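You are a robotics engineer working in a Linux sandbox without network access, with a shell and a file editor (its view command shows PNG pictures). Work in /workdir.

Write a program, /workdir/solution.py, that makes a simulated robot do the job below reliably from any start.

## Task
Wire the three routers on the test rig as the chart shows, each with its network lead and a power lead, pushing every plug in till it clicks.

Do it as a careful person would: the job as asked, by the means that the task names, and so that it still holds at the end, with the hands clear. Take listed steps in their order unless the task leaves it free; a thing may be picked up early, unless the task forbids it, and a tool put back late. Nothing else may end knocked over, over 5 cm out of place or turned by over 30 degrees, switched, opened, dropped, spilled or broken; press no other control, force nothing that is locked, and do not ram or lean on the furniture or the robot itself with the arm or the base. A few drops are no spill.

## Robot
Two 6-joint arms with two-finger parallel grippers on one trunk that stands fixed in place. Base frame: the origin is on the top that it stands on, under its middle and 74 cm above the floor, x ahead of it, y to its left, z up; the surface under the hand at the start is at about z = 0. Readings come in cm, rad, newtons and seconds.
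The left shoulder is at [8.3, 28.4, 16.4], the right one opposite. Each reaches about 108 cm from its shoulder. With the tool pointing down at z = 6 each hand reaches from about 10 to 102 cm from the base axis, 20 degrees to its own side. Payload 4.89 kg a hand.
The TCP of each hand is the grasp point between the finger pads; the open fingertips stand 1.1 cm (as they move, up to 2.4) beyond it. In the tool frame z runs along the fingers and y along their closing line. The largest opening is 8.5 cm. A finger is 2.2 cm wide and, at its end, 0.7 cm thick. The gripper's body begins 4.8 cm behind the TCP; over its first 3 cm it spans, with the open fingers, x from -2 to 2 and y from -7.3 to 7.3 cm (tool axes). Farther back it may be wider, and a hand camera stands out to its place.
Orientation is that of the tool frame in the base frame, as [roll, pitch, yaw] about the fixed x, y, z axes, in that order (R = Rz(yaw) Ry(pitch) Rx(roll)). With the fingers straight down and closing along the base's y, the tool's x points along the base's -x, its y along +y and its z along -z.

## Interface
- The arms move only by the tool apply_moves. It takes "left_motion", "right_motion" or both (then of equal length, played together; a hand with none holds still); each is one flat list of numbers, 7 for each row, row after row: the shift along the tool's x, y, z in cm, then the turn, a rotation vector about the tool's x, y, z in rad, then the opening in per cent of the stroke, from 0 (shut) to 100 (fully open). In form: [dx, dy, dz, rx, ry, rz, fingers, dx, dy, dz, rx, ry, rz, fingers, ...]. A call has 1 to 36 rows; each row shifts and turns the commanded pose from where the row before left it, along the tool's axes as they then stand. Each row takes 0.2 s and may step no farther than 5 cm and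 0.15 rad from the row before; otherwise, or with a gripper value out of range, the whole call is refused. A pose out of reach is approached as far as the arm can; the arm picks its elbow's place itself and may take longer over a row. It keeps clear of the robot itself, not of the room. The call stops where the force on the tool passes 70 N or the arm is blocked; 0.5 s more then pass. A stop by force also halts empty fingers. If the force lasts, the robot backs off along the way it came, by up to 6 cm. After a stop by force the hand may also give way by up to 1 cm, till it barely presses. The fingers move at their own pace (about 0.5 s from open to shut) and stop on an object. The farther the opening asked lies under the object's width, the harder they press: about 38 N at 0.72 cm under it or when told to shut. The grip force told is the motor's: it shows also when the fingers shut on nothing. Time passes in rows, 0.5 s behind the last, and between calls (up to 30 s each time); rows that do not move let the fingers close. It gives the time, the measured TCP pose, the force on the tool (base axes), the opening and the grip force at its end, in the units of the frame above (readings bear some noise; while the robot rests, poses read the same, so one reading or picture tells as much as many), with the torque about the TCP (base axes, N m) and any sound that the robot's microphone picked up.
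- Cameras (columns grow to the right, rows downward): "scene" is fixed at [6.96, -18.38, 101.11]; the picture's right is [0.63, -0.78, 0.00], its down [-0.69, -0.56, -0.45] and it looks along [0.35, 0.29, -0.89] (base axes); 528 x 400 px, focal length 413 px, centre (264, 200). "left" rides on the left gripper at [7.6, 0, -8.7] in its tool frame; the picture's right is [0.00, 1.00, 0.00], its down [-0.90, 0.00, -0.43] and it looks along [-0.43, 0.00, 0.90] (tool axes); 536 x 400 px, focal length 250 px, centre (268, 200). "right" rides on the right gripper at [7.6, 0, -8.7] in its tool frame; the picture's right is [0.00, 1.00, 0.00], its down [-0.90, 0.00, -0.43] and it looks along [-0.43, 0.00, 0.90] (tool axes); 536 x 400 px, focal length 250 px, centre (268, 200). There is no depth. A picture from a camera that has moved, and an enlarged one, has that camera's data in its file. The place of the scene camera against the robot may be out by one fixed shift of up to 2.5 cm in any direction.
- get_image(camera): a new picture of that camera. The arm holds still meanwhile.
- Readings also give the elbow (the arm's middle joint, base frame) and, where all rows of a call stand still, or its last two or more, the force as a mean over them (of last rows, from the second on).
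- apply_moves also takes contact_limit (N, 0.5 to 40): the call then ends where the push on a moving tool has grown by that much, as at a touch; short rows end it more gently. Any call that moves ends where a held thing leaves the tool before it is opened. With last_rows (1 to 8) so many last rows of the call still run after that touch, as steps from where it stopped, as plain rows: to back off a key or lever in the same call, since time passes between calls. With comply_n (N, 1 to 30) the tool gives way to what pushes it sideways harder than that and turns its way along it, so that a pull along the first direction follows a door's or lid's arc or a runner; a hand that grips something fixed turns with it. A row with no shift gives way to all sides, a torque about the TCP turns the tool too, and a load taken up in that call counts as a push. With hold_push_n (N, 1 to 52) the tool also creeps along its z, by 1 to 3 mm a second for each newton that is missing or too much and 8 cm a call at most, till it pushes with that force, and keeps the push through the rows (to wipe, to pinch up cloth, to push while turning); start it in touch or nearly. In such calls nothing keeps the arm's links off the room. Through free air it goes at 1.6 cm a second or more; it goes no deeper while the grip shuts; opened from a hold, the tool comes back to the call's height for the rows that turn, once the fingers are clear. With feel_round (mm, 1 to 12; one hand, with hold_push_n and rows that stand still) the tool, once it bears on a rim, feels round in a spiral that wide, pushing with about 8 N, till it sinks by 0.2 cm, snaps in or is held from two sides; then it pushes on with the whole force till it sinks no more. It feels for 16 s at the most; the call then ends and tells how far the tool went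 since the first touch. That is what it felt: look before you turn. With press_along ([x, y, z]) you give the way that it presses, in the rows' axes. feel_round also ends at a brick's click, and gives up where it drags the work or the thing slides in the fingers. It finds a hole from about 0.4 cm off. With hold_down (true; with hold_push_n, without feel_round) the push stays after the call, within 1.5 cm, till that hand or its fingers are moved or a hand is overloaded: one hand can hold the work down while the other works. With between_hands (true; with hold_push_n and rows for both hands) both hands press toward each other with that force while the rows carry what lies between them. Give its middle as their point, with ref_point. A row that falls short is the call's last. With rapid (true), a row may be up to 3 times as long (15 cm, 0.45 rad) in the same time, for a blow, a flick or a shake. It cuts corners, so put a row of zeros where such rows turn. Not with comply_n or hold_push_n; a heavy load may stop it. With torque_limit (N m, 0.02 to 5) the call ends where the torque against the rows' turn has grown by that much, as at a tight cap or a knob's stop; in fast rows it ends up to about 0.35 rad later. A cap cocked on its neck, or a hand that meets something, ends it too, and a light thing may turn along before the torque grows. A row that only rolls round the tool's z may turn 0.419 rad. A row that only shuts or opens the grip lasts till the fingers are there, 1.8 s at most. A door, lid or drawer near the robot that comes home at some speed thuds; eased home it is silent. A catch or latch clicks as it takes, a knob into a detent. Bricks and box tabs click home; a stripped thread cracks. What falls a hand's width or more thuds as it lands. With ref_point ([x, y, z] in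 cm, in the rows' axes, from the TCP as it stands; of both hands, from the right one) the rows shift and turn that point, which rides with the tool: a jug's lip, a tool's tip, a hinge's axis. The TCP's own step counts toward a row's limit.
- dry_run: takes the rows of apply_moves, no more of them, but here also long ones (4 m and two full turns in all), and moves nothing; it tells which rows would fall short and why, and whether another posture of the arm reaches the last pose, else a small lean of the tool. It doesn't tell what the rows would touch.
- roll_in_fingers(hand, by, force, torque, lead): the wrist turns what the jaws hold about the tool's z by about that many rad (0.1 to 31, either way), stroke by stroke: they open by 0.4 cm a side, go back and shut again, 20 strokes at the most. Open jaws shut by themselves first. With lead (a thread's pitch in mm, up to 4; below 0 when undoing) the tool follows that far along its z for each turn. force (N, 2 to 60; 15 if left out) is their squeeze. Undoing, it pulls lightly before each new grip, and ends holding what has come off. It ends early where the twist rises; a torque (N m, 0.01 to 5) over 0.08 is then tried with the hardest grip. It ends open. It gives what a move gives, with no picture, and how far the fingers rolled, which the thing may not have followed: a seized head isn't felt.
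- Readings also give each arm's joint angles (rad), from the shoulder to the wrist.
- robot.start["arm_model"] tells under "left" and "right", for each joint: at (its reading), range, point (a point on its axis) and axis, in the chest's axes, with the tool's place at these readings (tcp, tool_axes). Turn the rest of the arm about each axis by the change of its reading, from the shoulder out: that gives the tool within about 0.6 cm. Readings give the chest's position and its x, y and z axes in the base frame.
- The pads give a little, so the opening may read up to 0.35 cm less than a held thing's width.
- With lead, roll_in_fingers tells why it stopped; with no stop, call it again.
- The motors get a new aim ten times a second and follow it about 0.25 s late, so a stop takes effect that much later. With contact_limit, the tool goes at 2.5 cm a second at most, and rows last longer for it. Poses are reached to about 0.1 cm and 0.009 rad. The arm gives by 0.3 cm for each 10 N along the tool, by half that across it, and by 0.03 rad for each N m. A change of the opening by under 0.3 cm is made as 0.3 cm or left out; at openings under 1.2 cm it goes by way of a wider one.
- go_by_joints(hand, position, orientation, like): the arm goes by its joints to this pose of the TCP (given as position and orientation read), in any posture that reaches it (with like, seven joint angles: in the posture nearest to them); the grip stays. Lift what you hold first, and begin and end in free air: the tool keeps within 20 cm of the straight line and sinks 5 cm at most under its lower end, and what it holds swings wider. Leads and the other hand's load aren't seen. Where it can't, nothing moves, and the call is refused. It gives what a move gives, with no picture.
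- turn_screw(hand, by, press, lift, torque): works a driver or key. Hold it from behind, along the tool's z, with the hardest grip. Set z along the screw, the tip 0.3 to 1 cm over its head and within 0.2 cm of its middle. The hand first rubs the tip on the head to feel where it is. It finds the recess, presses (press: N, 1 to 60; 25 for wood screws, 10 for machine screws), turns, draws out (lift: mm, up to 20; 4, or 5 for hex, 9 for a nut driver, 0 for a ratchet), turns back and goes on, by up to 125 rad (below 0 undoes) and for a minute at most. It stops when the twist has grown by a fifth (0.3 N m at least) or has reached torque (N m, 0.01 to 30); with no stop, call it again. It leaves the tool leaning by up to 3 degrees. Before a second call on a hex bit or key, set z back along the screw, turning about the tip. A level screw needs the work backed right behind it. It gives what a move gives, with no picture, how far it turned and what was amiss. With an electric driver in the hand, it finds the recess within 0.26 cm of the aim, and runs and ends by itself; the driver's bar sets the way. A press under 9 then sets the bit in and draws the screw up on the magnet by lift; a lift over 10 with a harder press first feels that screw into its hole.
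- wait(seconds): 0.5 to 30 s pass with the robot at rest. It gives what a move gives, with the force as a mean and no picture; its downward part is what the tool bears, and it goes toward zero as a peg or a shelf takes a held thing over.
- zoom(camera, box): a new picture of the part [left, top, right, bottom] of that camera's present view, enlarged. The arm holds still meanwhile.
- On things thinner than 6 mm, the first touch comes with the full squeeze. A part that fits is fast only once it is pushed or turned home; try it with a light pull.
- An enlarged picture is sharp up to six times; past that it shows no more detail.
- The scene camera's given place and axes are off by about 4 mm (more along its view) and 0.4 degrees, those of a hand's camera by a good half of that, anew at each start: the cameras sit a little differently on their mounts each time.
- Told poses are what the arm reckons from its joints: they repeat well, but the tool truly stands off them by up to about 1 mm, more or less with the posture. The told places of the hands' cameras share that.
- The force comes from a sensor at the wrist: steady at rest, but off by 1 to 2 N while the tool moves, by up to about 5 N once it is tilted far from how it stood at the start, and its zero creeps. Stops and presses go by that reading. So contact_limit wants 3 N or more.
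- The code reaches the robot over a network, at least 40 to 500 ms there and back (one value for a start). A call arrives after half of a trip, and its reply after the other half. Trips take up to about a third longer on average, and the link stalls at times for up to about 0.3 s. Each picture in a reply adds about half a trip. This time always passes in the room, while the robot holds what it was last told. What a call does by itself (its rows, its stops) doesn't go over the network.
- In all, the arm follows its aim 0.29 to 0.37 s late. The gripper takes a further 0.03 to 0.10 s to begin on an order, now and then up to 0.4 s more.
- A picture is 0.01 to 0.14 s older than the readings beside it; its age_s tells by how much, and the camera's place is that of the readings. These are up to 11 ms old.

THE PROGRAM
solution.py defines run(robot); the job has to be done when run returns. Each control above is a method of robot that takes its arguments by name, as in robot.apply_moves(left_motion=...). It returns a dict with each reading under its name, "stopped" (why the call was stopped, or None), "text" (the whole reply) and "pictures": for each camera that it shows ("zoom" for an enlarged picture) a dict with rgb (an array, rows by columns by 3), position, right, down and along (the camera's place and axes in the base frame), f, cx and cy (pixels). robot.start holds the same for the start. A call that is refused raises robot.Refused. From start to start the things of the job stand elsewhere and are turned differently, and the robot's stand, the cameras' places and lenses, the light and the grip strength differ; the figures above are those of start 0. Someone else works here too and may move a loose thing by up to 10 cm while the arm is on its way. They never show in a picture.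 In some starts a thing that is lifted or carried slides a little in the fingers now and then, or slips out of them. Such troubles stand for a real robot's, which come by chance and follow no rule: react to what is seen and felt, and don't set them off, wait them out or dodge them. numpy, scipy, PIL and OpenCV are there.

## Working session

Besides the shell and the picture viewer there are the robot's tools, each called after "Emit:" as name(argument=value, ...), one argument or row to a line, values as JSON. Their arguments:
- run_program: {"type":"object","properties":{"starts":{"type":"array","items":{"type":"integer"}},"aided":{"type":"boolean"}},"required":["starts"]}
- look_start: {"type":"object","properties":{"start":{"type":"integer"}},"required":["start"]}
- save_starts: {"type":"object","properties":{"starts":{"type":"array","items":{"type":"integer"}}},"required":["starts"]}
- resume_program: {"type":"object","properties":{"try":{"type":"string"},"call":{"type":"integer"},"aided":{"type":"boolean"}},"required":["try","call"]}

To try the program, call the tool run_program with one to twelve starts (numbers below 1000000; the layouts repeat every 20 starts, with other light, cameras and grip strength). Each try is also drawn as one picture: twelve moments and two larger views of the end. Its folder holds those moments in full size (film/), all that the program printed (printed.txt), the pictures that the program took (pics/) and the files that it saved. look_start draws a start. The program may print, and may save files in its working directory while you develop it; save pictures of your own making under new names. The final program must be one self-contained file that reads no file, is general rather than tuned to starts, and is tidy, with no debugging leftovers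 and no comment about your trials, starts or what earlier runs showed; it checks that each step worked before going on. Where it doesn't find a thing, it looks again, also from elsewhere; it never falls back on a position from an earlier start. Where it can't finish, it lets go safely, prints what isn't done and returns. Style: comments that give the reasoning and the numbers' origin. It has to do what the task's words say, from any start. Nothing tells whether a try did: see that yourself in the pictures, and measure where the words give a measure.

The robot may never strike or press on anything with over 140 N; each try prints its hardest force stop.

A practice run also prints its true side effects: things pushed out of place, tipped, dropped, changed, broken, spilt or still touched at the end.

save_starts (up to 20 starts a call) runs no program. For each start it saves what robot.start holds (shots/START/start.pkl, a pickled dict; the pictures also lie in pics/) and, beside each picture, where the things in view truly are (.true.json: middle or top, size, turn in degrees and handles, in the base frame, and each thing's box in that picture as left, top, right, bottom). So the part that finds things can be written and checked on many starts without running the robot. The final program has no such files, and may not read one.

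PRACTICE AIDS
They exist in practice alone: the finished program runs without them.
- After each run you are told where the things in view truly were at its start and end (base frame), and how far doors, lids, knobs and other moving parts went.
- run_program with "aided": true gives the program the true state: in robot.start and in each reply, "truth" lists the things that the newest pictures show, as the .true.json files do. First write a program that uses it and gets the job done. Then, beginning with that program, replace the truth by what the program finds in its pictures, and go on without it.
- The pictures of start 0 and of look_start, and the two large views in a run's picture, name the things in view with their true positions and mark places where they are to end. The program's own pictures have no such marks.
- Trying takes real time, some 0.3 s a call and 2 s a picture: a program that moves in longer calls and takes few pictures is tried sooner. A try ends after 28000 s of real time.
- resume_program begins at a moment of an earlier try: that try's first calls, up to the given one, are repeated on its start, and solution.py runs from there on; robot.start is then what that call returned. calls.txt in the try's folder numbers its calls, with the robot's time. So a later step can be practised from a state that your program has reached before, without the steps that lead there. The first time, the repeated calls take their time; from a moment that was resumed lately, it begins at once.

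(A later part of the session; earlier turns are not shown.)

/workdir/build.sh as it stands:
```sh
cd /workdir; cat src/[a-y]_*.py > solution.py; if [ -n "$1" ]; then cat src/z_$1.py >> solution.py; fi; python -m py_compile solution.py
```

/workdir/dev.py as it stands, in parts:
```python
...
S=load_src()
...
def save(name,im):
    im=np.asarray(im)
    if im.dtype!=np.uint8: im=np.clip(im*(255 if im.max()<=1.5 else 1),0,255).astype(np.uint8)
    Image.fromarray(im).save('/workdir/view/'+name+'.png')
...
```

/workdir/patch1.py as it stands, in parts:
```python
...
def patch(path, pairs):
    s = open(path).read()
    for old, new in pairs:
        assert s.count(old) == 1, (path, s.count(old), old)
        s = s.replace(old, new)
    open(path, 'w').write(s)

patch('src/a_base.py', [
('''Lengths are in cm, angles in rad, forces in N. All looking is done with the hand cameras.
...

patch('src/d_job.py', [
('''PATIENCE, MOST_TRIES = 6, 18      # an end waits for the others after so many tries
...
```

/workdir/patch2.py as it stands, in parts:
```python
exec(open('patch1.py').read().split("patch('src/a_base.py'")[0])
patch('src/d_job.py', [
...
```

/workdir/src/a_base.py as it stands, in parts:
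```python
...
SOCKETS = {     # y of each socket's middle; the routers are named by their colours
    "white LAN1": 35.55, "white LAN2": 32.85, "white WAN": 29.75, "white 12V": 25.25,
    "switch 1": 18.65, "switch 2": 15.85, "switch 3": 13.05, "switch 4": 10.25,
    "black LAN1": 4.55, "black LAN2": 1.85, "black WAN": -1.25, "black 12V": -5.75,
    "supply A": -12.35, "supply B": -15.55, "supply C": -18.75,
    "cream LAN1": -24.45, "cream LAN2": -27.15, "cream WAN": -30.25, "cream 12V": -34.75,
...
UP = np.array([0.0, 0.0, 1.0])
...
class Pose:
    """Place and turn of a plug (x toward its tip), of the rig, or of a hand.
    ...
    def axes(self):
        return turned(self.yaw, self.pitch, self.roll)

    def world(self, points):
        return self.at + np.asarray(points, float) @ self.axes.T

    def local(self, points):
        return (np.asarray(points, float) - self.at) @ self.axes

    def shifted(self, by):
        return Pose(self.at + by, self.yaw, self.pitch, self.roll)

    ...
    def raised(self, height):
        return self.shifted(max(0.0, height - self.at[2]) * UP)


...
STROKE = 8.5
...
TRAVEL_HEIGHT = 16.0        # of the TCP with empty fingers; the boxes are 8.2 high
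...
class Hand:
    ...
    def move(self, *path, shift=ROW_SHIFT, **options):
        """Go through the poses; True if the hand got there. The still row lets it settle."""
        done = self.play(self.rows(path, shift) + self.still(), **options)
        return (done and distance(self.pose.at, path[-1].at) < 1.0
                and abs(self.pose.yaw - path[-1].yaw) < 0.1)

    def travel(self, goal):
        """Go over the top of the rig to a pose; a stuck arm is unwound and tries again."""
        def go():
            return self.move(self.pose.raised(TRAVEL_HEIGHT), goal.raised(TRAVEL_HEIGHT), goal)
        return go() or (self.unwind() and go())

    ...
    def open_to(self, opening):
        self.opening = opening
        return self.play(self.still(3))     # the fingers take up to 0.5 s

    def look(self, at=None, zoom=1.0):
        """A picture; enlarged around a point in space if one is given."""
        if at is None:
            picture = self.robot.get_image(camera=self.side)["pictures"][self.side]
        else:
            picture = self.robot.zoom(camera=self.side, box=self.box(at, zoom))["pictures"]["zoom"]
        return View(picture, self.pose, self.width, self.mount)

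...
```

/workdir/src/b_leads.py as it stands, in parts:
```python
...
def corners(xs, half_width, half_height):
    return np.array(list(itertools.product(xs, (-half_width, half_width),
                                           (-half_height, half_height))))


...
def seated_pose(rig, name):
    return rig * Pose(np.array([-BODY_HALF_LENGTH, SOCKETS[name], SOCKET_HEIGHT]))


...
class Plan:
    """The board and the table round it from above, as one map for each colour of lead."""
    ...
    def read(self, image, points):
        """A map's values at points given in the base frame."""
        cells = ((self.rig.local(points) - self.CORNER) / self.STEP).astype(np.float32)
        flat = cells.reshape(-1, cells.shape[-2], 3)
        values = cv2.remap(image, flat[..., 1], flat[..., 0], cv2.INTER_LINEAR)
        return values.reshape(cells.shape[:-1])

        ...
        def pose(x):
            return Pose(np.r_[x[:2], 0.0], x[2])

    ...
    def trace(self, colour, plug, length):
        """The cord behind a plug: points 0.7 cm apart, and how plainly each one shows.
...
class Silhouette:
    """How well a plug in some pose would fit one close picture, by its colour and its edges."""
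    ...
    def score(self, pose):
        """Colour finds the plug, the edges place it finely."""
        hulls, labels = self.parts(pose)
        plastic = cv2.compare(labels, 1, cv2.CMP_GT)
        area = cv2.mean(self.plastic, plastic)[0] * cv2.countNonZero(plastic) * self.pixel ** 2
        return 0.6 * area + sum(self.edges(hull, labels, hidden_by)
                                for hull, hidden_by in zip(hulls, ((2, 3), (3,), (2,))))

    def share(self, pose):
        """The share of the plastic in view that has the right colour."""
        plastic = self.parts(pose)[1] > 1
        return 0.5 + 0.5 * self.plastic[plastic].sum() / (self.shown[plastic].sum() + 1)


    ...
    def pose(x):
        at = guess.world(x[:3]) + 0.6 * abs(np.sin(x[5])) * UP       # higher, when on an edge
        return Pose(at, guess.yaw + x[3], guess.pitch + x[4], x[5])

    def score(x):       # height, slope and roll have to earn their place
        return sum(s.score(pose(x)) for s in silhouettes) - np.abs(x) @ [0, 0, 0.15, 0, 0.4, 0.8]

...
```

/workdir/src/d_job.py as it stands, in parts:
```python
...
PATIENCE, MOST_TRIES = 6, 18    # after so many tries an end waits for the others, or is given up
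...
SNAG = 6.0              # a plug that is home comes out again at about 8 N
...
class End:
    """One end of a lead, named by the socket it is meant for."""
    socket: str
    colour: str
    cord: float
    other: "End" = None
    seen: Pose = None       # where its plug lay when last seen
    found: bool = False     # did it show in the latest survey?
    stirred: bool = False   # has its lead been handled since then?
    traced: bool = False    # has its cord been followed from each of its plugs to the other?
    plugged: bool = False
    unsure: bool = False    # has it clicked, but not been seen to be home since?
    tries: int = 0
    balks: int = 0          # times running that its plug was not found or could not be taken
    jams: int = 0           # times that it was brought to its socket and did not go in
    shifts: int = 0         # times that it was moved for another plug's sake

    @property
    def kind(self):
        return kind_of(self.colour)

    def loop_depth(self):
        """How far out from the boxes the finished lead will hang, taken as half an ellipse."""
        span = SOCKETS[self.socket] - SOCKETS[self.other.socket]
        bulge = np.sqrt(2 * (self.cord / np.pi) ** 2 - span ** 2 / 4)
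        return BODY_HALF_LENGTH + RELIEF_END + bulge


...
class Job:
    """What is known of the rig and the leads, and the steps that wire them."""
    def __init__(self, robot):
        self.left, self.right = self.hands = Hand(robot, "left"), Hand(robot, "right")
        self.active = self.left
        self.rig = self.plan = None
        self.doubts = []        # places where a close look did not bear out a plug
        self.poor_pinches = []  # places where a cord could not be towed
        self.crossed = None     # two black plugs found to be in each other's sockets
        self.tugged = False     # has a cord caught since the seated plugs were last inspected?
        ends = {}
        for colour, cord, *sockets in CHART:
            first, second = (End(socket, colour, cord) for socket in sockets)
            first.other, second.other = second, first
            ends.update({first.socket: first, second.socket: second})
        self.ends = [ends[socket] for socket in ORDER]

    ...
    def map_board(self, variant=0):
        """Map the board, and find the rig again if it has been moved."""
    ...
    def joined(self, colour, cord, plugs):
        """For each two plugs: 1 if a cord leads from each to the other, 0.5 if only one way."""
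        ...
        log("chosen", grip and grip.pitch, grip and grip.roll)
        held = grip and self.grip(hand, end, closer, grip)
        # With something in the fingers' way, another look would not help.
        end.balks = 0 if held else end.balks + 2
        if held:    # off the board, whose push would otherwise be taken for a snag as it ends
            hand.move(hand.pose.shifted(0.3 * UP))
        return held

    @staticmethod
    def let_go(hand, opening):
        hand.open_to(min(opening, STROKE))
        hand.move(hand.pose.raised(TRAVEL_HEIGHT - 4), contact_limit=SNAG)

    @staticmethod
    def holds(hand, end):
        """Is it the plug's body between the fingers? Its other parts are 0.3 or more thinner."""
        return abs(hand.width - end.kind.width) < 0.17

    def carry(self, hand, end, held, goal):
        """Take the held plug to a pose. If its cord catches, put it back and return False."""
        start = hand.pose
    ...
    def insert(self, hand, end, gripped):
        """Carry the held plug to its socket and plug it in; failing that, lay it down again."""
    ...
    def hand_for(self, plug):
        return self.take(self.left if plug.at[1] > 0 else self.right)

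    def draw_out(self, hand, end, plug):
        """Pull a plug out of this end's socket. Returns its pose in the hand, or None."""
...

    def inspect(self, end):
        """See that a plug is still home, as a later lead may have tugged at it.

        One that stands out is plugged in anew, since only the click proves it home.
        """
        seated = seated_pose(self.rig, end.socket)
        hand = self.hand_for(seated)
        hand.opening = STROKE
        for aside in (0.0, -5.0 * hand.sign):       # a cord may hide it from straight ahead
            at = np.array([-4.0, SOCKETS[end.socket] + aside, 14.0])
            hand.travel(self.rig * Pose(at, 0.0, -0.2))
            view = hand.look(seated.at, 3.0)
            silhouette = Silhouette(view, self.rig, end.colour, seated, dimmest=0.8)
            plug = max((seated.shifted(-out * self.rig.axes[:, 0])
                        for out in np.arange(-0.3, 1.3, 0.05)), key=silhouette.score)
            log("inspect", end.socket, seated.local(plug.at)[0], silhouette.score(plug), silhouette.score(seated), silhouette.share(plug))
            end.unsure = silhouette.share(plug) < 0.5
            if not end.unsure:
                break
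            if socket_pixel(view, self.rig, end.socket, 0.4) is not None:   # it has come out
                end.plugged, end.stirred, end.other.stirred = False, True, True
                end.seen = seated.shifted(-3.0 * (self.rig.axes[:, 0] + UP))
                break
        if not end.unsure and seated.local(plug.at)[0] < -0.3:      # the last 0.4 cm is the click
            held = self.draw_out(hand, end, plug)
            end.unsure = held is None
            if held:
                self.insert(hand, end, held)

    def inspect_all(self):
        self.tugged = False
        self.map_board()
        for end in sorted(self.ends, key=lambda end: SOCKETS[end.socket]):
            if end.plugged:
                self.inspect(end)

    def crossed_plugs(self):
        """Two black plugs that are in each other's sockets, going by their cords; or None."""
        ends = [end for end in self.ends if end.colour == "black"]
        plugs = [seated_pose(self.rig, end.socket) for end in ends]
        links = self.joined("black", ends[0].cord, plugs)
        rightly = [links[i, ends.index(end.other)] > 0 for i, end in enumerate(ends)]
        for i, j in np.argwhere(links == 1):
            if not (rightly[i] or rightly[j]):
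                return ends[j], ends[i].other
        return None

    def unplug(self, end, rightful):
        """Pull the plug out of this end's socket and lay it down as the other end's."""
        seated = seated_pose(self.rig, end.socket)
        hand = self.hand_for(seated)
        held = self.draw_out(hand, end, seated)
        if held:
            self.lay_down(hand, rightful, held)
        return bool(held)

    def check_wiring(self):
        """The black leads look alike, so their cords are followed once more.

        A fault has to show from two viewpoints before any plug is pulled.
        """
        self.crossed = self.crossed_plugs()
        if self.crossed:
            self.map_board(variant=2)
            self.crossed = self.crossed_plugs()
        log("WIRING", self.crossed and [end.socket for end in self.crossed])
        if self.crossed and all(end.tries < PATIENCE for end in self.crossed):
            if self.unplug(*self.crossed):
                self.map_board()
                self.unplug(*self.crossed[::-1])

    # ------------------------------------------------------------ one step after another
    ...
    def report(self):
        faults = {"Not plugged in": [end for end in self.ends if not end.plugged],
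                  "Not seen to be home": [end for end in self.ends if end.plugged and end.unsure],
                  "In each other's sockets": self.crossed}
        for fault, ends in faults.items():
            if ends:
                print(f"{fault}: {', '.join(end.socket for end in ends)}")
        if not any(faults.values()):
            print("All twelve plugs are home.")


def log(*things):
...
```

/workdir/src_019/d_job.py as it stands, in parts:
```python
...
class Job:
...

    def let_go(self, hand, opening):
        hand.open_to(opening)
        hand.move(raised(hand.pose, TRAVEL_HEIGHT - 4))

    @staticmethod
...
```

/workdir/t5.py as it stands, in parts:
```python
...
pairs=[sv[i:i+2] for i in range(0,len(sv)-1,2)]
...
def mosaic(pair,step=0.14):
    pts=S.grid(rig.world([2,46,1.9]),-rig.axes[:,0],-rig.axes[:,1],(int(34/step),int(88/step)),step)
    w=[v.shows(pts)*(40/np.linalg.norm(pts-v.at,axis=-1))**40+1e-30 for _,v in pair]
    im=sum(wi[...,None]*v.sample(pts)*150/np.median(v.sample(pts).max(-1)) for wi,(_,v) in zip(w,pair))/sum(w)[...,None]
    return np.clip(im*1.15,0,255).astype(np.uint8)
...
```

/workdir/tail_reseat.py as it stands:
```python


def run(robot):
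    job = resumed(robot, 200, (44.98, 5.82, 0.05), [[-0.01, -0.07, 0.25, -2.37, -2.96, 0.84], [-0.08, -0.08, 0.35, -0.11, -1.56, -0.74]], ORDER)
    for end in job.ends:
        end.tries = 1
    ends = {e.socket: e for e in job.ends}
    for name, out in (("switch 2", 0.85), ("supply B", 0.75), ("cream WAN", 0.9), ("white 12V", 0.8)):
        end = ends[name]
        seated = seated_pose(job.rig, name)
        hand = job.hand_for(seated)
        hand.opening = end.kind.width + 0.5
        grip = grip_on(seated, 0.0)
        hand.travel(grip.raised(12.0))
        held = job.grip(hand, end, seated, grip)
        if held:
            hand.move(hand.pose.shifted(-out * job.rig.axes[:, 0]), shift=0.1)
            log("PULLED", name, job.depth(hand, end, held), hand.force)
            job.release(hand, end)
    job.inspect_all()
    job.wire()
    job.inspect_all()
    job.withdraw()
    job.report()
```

View /workdir/runs/039_start200/film.png

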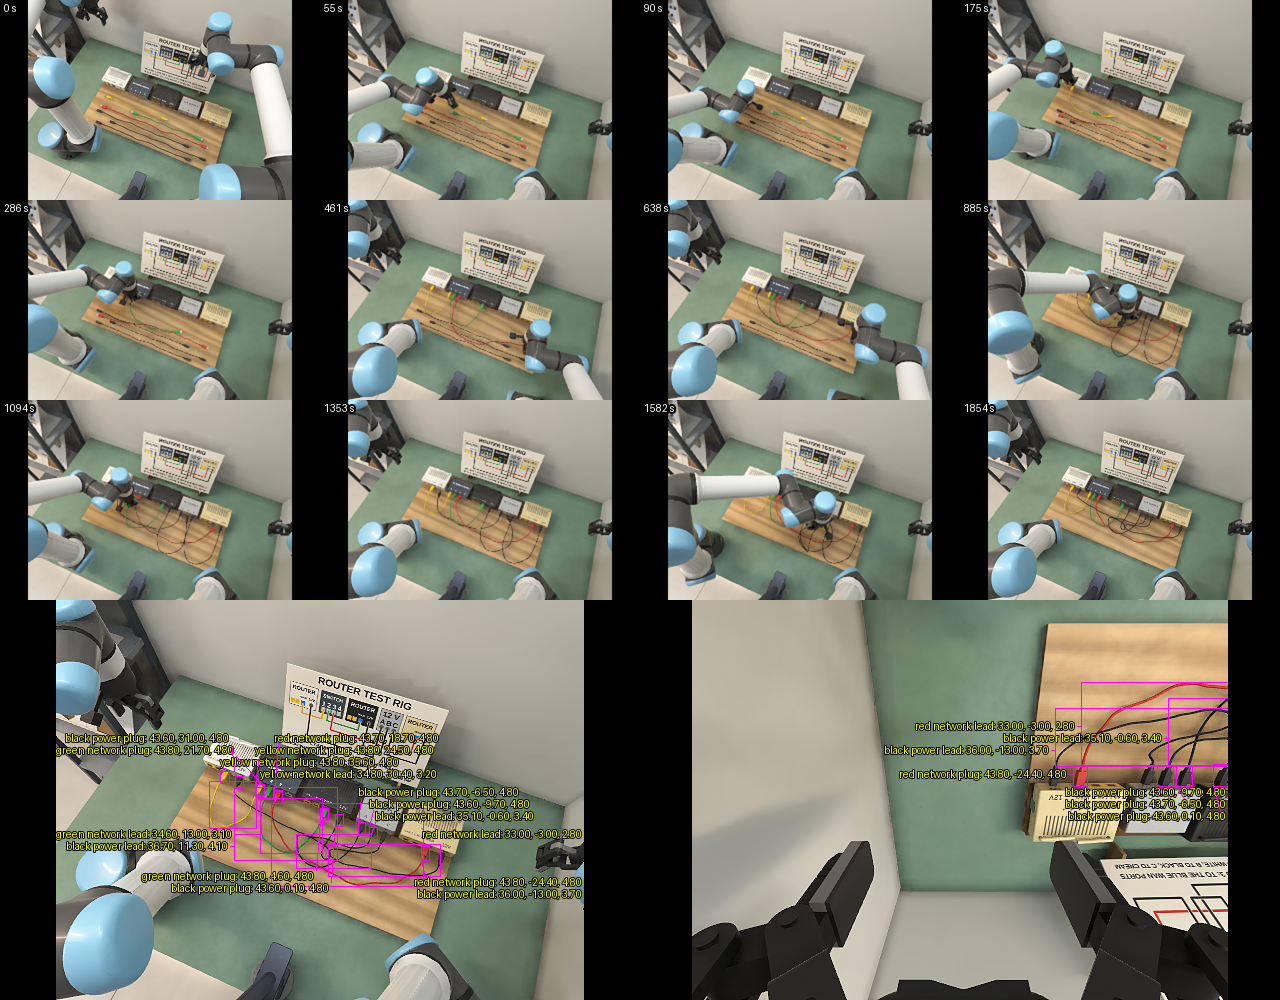

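```bash
cd /workdir && cat runs/03[0127]_*/log.txt | grep '^inspect' | awk '{print $(NF-2)}' | sort -n | awk '{a[NR]=$1} END{print NR" scores; lowest:",a[1],a[2],a[3],a[4],a[5],a[6],a[7],a[8],"median",a[int(NR/2)]}'; cat runs/03[27]_*/log.txt | grep '^inspect' | awk '{print $NF}' | sort -n | head -8 | tr '\n' ' '; echo; cat runs/03[27]_*/log.txt | grep '^inspect' | sort -k5 -n | head -6; cat t15.py | head -50
```

```text
492 scores; lowest: -2.89 0.98 1.18 1.36 1.59 1.73 1.74 1.74 median 4.61
0.01 0.81 0.81 0.82 0.82 0.82 0.82 0.83 
inspect supply B -0.70 -2.89 -3.05 0.01
inspect supply A 0.30 0.98 0.82 0.82
inspect supply A 0.10 1.59 1.27 0.81
inspect supply A 0.10 1.74 1.46 0.81
inspect black 12V 0.25 1.82 1.61 0.83
inspect supply C 0.25 1.83 1.24 0.85
# replay identify over the surveys of runs and compare with the logged assignment
import sys, re, ast
from multiprocessing import Pool
def one(run):
    g={}
    sys.argv=['x',run,'x','0','99','3']
    exec(open('t5.py').read().split("if __name__")[0],g)
    S,np,rig,pairs,L=g['S'],g['np'],g['rig'],g['pairs'],g['L']
    job=S.Job.__new__(S.Job); job.rig=rig; job.doubts=[]
    st=g['pickle'].load(open(f'shots/{int(run.split("start")[1])%20}/start.pkl','rb'))
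    bases=[(np.array(st['chest position'])+st['arm_model'][s]['point'][0])*[1,1,0] for s in ('left','right')]
    E={}
    for colour,cord,*so in S.CHART:
        a,b=(S.End(x,colour,cord) for x in so); a.other,b.other=b,a; E[a.socket]=a; E[b.socket]=b
    job.ends=[E[x] for x in S.ORDER]; k=0; out=[]
    num=g['num']
    for l in L:
        w=l.split()
        if w[0]=='survey':
            d=ast.literal_eval(l[l.index('{'):])
            fx=[S.seated_pose(rig,e.socket).world(S.corners((-1.6,1.6),1.0,0.9)) for e in job.ends if e.plugged]
            fx+=[b+np.vstack([S.ring(z,10.5,10.5) for z in (0,15)])[:,::-1] for b in bases]
            job.plan=S.Plan([v for _,v in pairs[k]],rig,fx)
            for c in S.COLOURS: job.identify([e for e in job.ends if e.colour==c and not e.plugged])
            for n,v in d.items():
                e=E[n]; now=rig.local(e.seen.at)[:2].round(1) if e.found else None
                if (v is None)!=(now is None) or (v and np.hypot(*(now-v[:2]))>1): out.append(f'  {k} {n} log {v} now {now}')
            if k==0 and not all(e.traced for e in job.ends if e.colour=='black'): out.append('  not all traced at first')
            k+=1
        elif w[0] in('close','TOW'):
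            e=E[' '.join(w[1:3])]; e.stirred=e.other.stirred=True
        elif l.startswith('lay down'):
            n=num(l); e.seen=rig*S.Pose(np.array(n[:3]),n[3])
        elif w[0]=='PLUGGED': e.plugged=True
    for e in job.ends: e.plugged=True
    fx=[S.seated_pose(rig,e.socket).world(S.corners((-1.6,1.6),1.0,0.9)) for e in job.ends]
    job.plan=S.Plan([v for _,v in pairs[-1]],rig,fx)
    N=['white 12V','supply A','black 12V','supply B','supply C','cream 12V']
    Lk=job.joined('black',48.,[S.seated_pose(rig,n) for n in N])
    fin=' '.join(f'{i}{j}:{Lk[i,j]}' for i in range(6) for j in range(i+1,6) if Lk[i,j])
    return run+' '+str(k)+' final '+fin+''.join('\n'+o for o in out[:5])
if __name__=='__main__':
    import glob,os
    runs=[os.path.basename(d) for p in sys.argv[1:] for d in sorted(glob.glob(f'runs/{p}_start*'))]
    with Pool(os.cpu_count()) as P:
        for r in P.imap(one,runs): print(r,flush=True)
```

```bash
cd /workdir && python - <<'E'
exec(open('patch1.py').read().split("patch('src/a_base.py'")[0])
s = open('src/d_job.py').read()
a, b = s.index('    def inspect(self, end'), s.index('    def inspect_all(self')
s = s[:a] + '''    def inspect(self, end):
        """See that a plug is still home, as a later lead may have tugged at it.

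        One that does not look so is felt for, drawn out and plugged in anew, for the click.
        """
        seated = likeliest = seated_pose(self.rig, end.socket)
        hand = self.hand_for(seated)
        hand.opening = STROKE
        for aside in (0.0, -5.0 * hand.sign):       # a cord may hide it from straight ahead
            at = np.array([-4.0, SOCKETS[end.socket] + aside, 14.0])
            hand.travel(self.rig * Pose(at, 0.0, -0.2))
            view = hand.look(seated.at, 3.0)
            silhouette = Silhouette(view, self.rig, end.colour, seated, dimmest=0.8)
            plug = max((seated.shifted(-out * self.rig.axes[:, 0])
                        for out in np.arange(-0.3, 1.3, 0.05)), key=silhouette.score)
            log("inspect", end.socket, seated.local(plug.at)[0], silhouette.score(plug), silhouette.score(seated), silhouette.share(plug))
            if silhouette.share(plug) > 0.75:       # a plug fills 0.8 of its outline or more
                if seated.local(plug.at)[0] > -0.33:    # the click is in the last 0.4 cm
                    return
                likeliest = plug
        held = self.draw_out(hand, end, likeliest)
        if held:
            self.insert(hand, end, held)
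        else:       # it has dropped out, onto the board below
            end.plugged = False
            end.seen = seated.shifted(-3.0 * (self.rig.axes[:, 0] + UP))

''' + s[b:]
open('src/d_job.py', 'w').write(s)
patch('src/d_job.py', [
('''    unsure: bool = False    # has it clicked, but not been seen to be home since?
''', ''),
('''                  "Not seen to be home": [end for end in self.ends if end.plugged and end.unsure],
''', ''),
('''    @staticmethod
    def let_go(hand, opening):
        hand.open_to(min(opening, STROKE))
        hand.move(hand.pose.raised(TRAVEL_HEIGHT - 4), contact_limit=SNAG)
''', '''    def let_go(self, hand, opening):
        hand.open_to(min(opening, STROKE))
        self.tugged |= not hand.move(hand.pose.raised(TRAVEL_HEIGHT - 4), contact_limit=SNAG)
'''),
])
E
sh build.sh; time python t15.py 037 2>&1 | grep -v '^  [0-9]' | cut -c1-150; sed -n 1,40p t5.py | cut -c1-200
```

```text
037_start133 20 final 01:1.0 23:1.0 45:1.0
037_start153 20 final 01:1.0 23:1.0 45:1.0
037_start173 20 final 01:0.5 23:0.5 45:1.0
037_start200 13 final 01:0.5 23:0.5 35:0.5 45:1.0
037_start201 16 final 01:1.0 23:1.0 45:1.0
037_start206 15 final 01:1.0 23:0.5 45:1.0
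037_start208 15 final 01:1.0 23:1.0 45:1.0
037_start211 17 final 01:0.5 23:0.5 45:1.0
037_start212 16 final 01:1.0 23:0.5 45:1.0
037_start214 18 final 01:1.0 23:0.5 45:1.0
037_start215 17 final 01:0.5 23:1.0 45:1.0
037_start218 14 final 01:1.0 23:1.0 45:1.0
# mosaic of each survey of a run: python t5.py RUN out first last cols
from dev import *
import re
run,out=sys.argv[1],sys.argv[2]; a,b=int(sys.argv[3]),int(sys.argv[4]); cols=int(sys.argv[5]) if len(sys.argv)>5 else 3
P=f'runs/{run}/'
L=open((glob.glob(P+'log.txt')+[P+'printed.txt'])[0]).read().splitlines()
num=lambda t:[float(x) for x in re.findall(r'-?\d+\.\d+',t)]
M={}
for l in L:
    if re.match(r'(left|right) \d+ \[',l):
        n=num(l); M[l.split()[0]]=np.array(n[4:10])*[1,1,1,.001,.001,.001]; rig=S.Pose(np.array(n[:3]),np.radians(n[3]))
fs=sorted([f for f in glob.glob(P+'pics/*.png') if 'zoom' not in f and 'scene' not in f],key=lambda f:int(f.split('/')[-1].split('_')[0]))
vs=[(f,view(f,M[f.split('_')[-1][:-4]])) for f in fs]
vs=[(f,v) for f,v in vs if v.hand_pose.pitch<-0.15 or True]
sv=[(f,v) for f,v in vs if v.hand_pose.pitch<-0.2 and v.hand_pose.at[2]>20]
pairs=[sv[i:i+2] for i in range(0,len(sv)-1,2)]
names=[l.split('{')[0] for l in L if l.startswith('survey')]+['end']*5
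def mosaic(pair,step=0.14):
    pts=S.grid(rig.world([2,46,1.9]),-rig.axes[:,0],-rig.axes[:,1],(int(34/step),int(88/step)),step)
    w=[v.shows(pts)*(40/np.linalg.norm(pts-v.at,axis=-1))**40+1e-30 for _,v in pair]
    im=sum(wi[...,None]*v.sample(pts)*150/np.median(v.sample(pts).max(-1)) for wi,(_,v) in zip(w,pair))/sum(w)[...,None]
    return np.clip(im*1.15,0,255).astype(np.uint8)
if __name__=='__main__':
    ims=[]
    for k in range(a,min(b,len(pairs))):
        im=mosaic(pairs[k]); cv2.putText(im,f'{k} {names[k]} '+pairs[k][0][0].split('/')[-1],(4,232),0,.45,(255,255,255),1); ims.append(im)
    save(out,tile(ims,cols)); print(len(pairs))
real	2m54.846s
user	5m32.990s
sys	0m3.862s
```

```bash
cd /workdir && cat > t18.py <<'E'
import sys
run=sys.argv[1]
src=open('t5.py').read().split("if __name__")[0].replace("M={}","M={'left':np.array([-0.01,-0.07,0.25,-2.37e-3,-2.96e-3,0.84e-3]),'right':np.array([-0.08,-0.08,0.35,-0.11e-3,-1.56e-3,-0.74e-3])}; rig=S.Pose(np.array([44.98,5.82,0.]),0.001)")
sys.argv=['x',run,'x','0','99','3']
exec(src)
job=S.Job.__new__(S.Job); job.rig=rig
N=['white 12V','supply A','black 12V','supply B','supply C','cream 12V']
fx=[S.seated_pose(rig,n).world(S.corners((-1.6,1.6),1.0,0.9)) for n in S.ORDER]
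job.plan=S.Plan([v for _,v in pairs[-1]],rig,fx)
Lk=job.joined('black',48.,[S.seated_pose(rig,n) for n in N])
print(' '.join(f'{i}{j}:{Lk[i,j]}' for i in range(6) for j in range(i+1,6) if Lk[i,j]))
st=0.08
im=mosaic(pairs[-1],st); im2=im.copy()
for k,n in enumerate(N):
    p,_=job.plan.trace('black',S.seated_pose(rig,n),49.5)
    q=rig.local(p); px=np.column_stack([(46-q[:,1])/st,(2-q[:,0])/st]).astype(np.int32)
    cv2.polylines(im2,[px+k%2*2],False,[(255,0,0),(0,255,0),(0,0,255),(255,0,255),(0,255,255),(255,255,255)][k],1)
save('tangle',np.vstack([im[:330],im2[:330]]))
E
python t18.py 039_start200
```

```text
01:0.5 03:0.5
```

View /workdir/view/tangle.png

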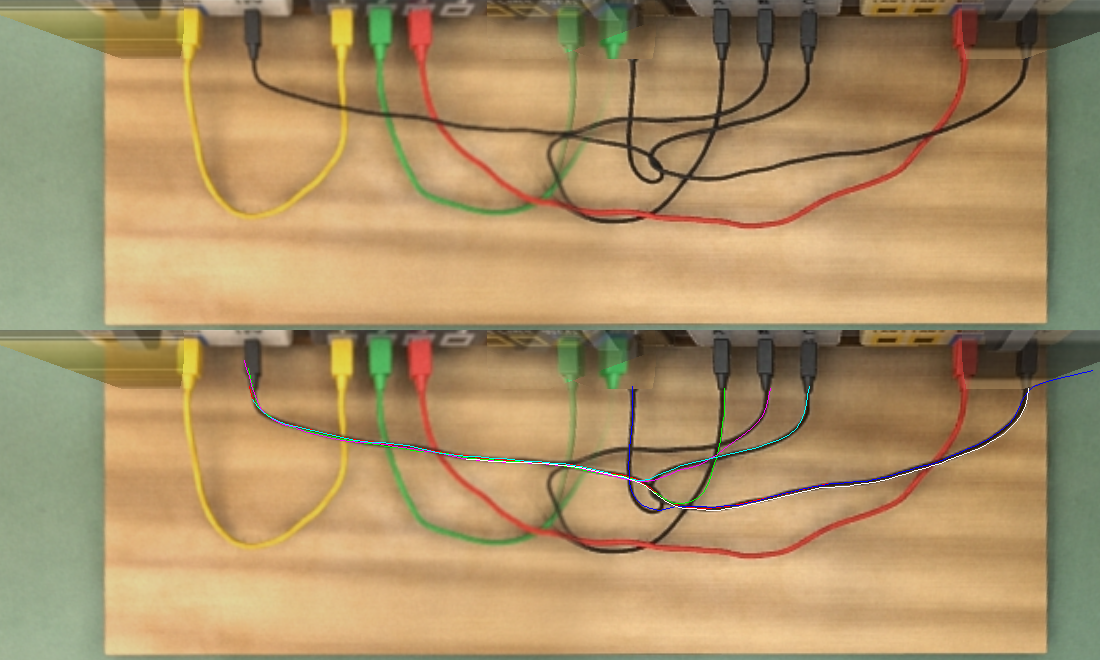

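```bash
cd /workdir && python - <<'E'
exec(open('patch1.py').read().split("patch('src/a_base.py'")[0])
s = open('src/d_job.py').read()
a, b = s.index('    def crossed_plugs(self'), s.index('    def unplug(self')
s = s[:a] + '''    def follow_cords(self):
        """The black ends whose cords are not seen to lead to their mates, and two of them that
        are plainly in each other's sockets (or None)."""
        ends = [end for end in self.ends if end.colour == "black"]
        plugs = [seated_pose(self.rig, end.socket) for end in ends]
        links = self.joined("black", ends[0].cord, plugs)
        astray = [end for i, end in enumerate(ends) if links[i, ends.index(end.other)] == 0]
        crossed = ((ends[j], ends[i].other) for i, j in np.argwhere(links == 1)
                   if ends[i] in astray and ends[j] in astray)
        return astray, next(crossed, None)

''' + s[b:]
open('src/d_job.py', 'w').write(s)
patch('src/d_job.py', [
('''        self.crossed = None     # two black plugs found to be in each other's sockets
''', '''        self.astray = []        # black ends whose cords were not seen to lead to their mates
'''),
('''        self.crossed = self.crossed_plugs()
        if self.crossed:
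            self.map_board(variant=2)
            self.crossed = self.crossed_plugs()
        log("WIRING", self.crossed and [end.socket for end in self.crossed])
        if self.crossed and all(end.tries < PATIENCE for end in self.crossed):
            if self.unplug(*self.crossed):
                self.map_board()
                self.unplug(*self.crossed[::-1])
''', '''        self.astray, crossed = self.follow_cords()
        if self.astray:
            self.map_board(variant=2)
            astray, still_crossed = self.follow_cords()
            self.astray = [end for end in self.astray if end in astray]
            crossed = crossed and still_crossed
        log("WIRING", [end.socket for end in self.astray], crossed and [end.socket for end in crossed])
        if crossed and all(end.tries < PATIENCE for end in crossed) and self.unplug(*crossed):
            self.map_board()
            self.unplug(*crossed[::-1])
'''),
('''                  "In each other's sockets": self.crossed}
''', '''                  "Cord not seen to run as the chart shows": self.astray}
'''),
])
E
sh build.sh && cat resume_head.py tail_reseat.py >> solution.py; python -m py_compile solution.py; grep -n 'crossed' src/d_job.py
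```

```text
731:        crossed = ((ends[j], ends[i].other) for i, j in np.argwhere(links == 1)
733:        return astray, next(crossed, None)
749:        self.astray, crossed = self.follow_cords()
752:            astray, still_crossed = self.follow_cords()
754:            crossed = crossed and still_crossed
755:        log("WIRING", [end.socket for end in self.astray], crossed and [end.socket for end in crossed])
756:        if crossed and all(end.tries < PATIENCE for end in crossed) and self.unplug(*crossed):
758:            self.unplug(*crossed[::-1])
```

Emit:
resume_program(
  try="037_start200",
  call=479,
)

```text
start 200: the program ran to its end; ended at 1596 s after 329 calls; force stops 0; side effects: none; picture: runs/040_start200/film.png
truly, at the start (base frame, cm): yellow network lead middle [38.4, 18.8, 1.7]; yellow network plug middle [38.4, 36.0, 2.0], turned 0.0 degrees; yellow network plug middle [38.4, 1.5, 2.0], turned -180.0 degrees; green network lead middle [35.2, -1.3, 1.7]; green network plug middle [35.2, 17.5, 2.0], turned 0.0 degrees; green network plug middle [35.2, -20.0, 2.0], turned -180.0 degrees; red network lead middle [32.0, 5.7, 1.7]; red network plug middle [32.0, 35.5, 2.0], turned 0.0 degrees; red network plug middle [32.0, -24.0, 2.0], turned -180.0 degrees; black power lead middle [28.7, 10.8, 1.6]; black power plug middle [28.8, 36.8, 2.0], turned 0.0 degrees; black power plug middle [28.8, -15.3, 2.0], turned 180.0 degrees; black power lead middle [25.5, 0.7, 1.6]; black power plug middle [25.6, 26.8, 2.0], turned 0.0 degrees; black power plug middle [25.6, -25.3, 2.0], turned 180.0 degrees; black power lead middle [22.6, 7.8, 1.6]
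truly, at the end (base frame, cm): yellow network lead middle [34.8, 30.4, 3.2]; yellow network plug middle [43.8, 35.6, 4.8], turned -93.0 degrees; yellow network plug middle [43.8, 24.4, 4.8], turned -89.0 degrees; green network lead middle [34.6, 13.0, 3.1]; green network plug middle [43.8, 21.6, 4.8], turned -90.0 degrees; green network plug middle [43.9, 4.6, 4.8], turned -90.0 degrees; red network lead middle [33.0, -2.8, 3.0]; red network plug middle [43.7, 18.7, 4.8], turned -87.0 degrees; red network plug middle [43.8, -24.4, 4.8], turned -90.0 degrees; black power lead middle [34.2, 12.2, 2.8]; black power plug middle [43.7, 31.0, 4.8], turned -90.0 degrees; black power plug middle [43.7, -6.5, 4.8], turned -91.0 degrees; black power lead middle [30.5, -3.6, 2.5]; black power plug middle [43.6, 0.1, 4.8], turned -90.0 degrees; black power plug middle [43.6, -9.8, 4.8], turned -90.0 degrees; black power lead middle [30.6, -20.1, 2.6]
All twelve plugs are home.
```

```bash
cd /workdir && grep -v '^  push\|^chosen\|raw held\|^socket\|^entry\|^board' runs/040_start200/log.txt | awk '!/^inspect/ || $NF<0.76 || $4<-0.3' | cut -c1-150; sh build.sh
```

```text
down [0.04 0.01 0.12] [-1.10 -0.70 2.40] None
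grip 1.52 [-1.80 -1.10 2.40]
PULLED switch 2 0.60 [3.00 0.60 2.20]
down [0.04 -0.03 0.06] [-0.20 0.40 0.20] None
grip 1.20 [0.00 -0.30 0.60]
PULLED supply B 0.15 [-1.80 -1.40 1.20]
down [0.09 0.03 0.00] [-0.40 0.30 0.30] None
grip 1.48 [-0.60 -0.10 0.60]
PULLED cream WAN 0.33 [-0.50 -0.20 0.20]
down [-0.03 0.02 0.02] [-1.60 -0.10 -0.20] None
grip 1.20 [-2.20 -1.50 0.00]
PULLED white 12V 0.20 [-2.10 -0.70 0.40]
inspect cream WAN -0.70 -1.83 -2.78 0.04
inspect cream WAN -1.15 -0.55 -1.69 0.38
down [-0.01 0.00 -0.06] [-0.30 0.00 0.20] None
grip 0.00 [-0.20 0.20 0.10]
inspect supply B -0.70 -0.47 -0.85 0.37
inspect supply B -0.70 1.34 0.07 0.60
down [-0.00 0.09 0.03] [0.00 0.10 0.70] None
grip 0.00 [-0.30 0.30 0.60]
inspect switch 2 -0.75 7.19 3.01 0.99
inspect switch 2 -0.75 7.07 2.91 0.97
down [0.05 0.03 0.08] [-0.60 -0.30 0.40] None
grip 1.52 [-1.10 -0.70 0.00]
PLUGGED switch 2 1.16 [-1.50 -0.10 -0.70]
inspect white 12V -1.20 0.63 -1.03 0.60
inspect white 12V -0.70 0.29 -0.61 0.44
down [-0.08 0.05 -0.07] [-1.00 0.10 0.20] None
grip 0.00 [-1.10 0.10 0.10]
survey cream WAN 1 0 {'cream WAN': (-3.7, -31.0, -30), 'white 12V': (-2.2, 25.7, 15), 'supply B': (-2.0, -16.0, 15)}
close cream WAN right 0.00 [41.33 -25.16 2.00] -0.52 -> [42.56 -25.95 1.92] -0.54 0.00 roll 0.10 score 13.65 7.87 0.99
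down [0.03 -0.05 0.65] [0.20 -0.40 1.20] stopped in row 5 (right hand): the force on the tool changed by as much as was asked; the commanded pose now 
survey cream WAN 2 2 {'cream WAN': (-2.2, -31.8, -30), 'white 12V': (-2.3, 25.5, 15), 'supply B': (-2.0, -16.0, 15)}
TOW cream WAN left [-7.07 -28.75 3.80] -0.65 -> [-14.21 -23.26 3.80] -0.65
  pinch [0.04 0.04 0.06] 0.36 [-1.00 -0.30 -1.00]
  towed [0.02 -0.08 0.60] 0.36 [-1.00 -0.60 0.00] None
survey cream WAN 3 0 {'cream WAN': (-9.7, -26.6, -35), 'white 12V': (-2.3, 25.5, 15), 'supply B': (-2.0, -16.0, 15)}
close cream WAN right 0.00 [35.34 -20.83 2.00] -0.61 -> [35.28 -20.76 1.95] -0.58 0.00 roll 0.00 score 14.65 8.28 0.99
down [-0.01 0.02 -0.01] [-0.50 0.00 0.30] None
grip 1.52 [-0.60 0.00 0.40]
PLUGGED cream WAN 1.35 [-3.30 -1.20 -2.00]
survey white 12V 1 0 {'white 12V': (-2.0, 25.7, 15), 'supply B': (-2.0, -16.0, 15)}
close white 12V left 0.00 [42.88 31.48 2.00] 0.26 -> [42.73 31.45 2.04] 0.26 0.00 roll 0.00 score 10.41 7.02 0.87
down [0.01 -0.01 0.04] [-1.30 -0.30 0.40] None
grip 1.20 [-1.20 -0.50 0.50]
PLUGGED white 12V 0.97 [-1.80 -0.20 -4.00]
survey supply B 1 0 {'supply B': (-2.0, -16.0, 15)}
close supply B right 0.00 [43.00 -10.17 2.00] 0.26 -> [42.94 -10.21 1.90] 0.26 0.00 roll 0.00 score 8.67 5.90 0.83
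down [-0.02 0.04 2.94] [-0.60 0.20 0.10] stopped in row 2 (right hand): the force on the tool changed by as much as was asked; the commanded pose now 
survey supply B 2 2 {'supply B': (-2.0, -16.1, 10)}
TOW supply B left [-6.35 -17.12 3.80] 0.21 -> [-13.32 -16.49 3.80] -0.09
  pinch [0.02 -0.01 0.32] 0.28 [-0.50 0.10 0.20]
  towed [-0.01 -0.03 0.55] 0.28 [-1.00 0.10 -0.30] None
survey supply B 3 0 {'supply B': (-9.1, -16.9, -5)}
close supply B right 0.00 [35.97 -11.07 2.00] -0.09 -> [36.04 -11.08 2.00] -0.07 0.00 roll 0.00 score 10.33 7.12 0.87
down [0.02 -0.00 0.00] [0.80 0.30 1.50] None
grip 1.20 [-0.60 -0.10 1.10]
PLUGGED supply B 0.87 [-0.90 0.30 -3.90]
WIRING [] None
```

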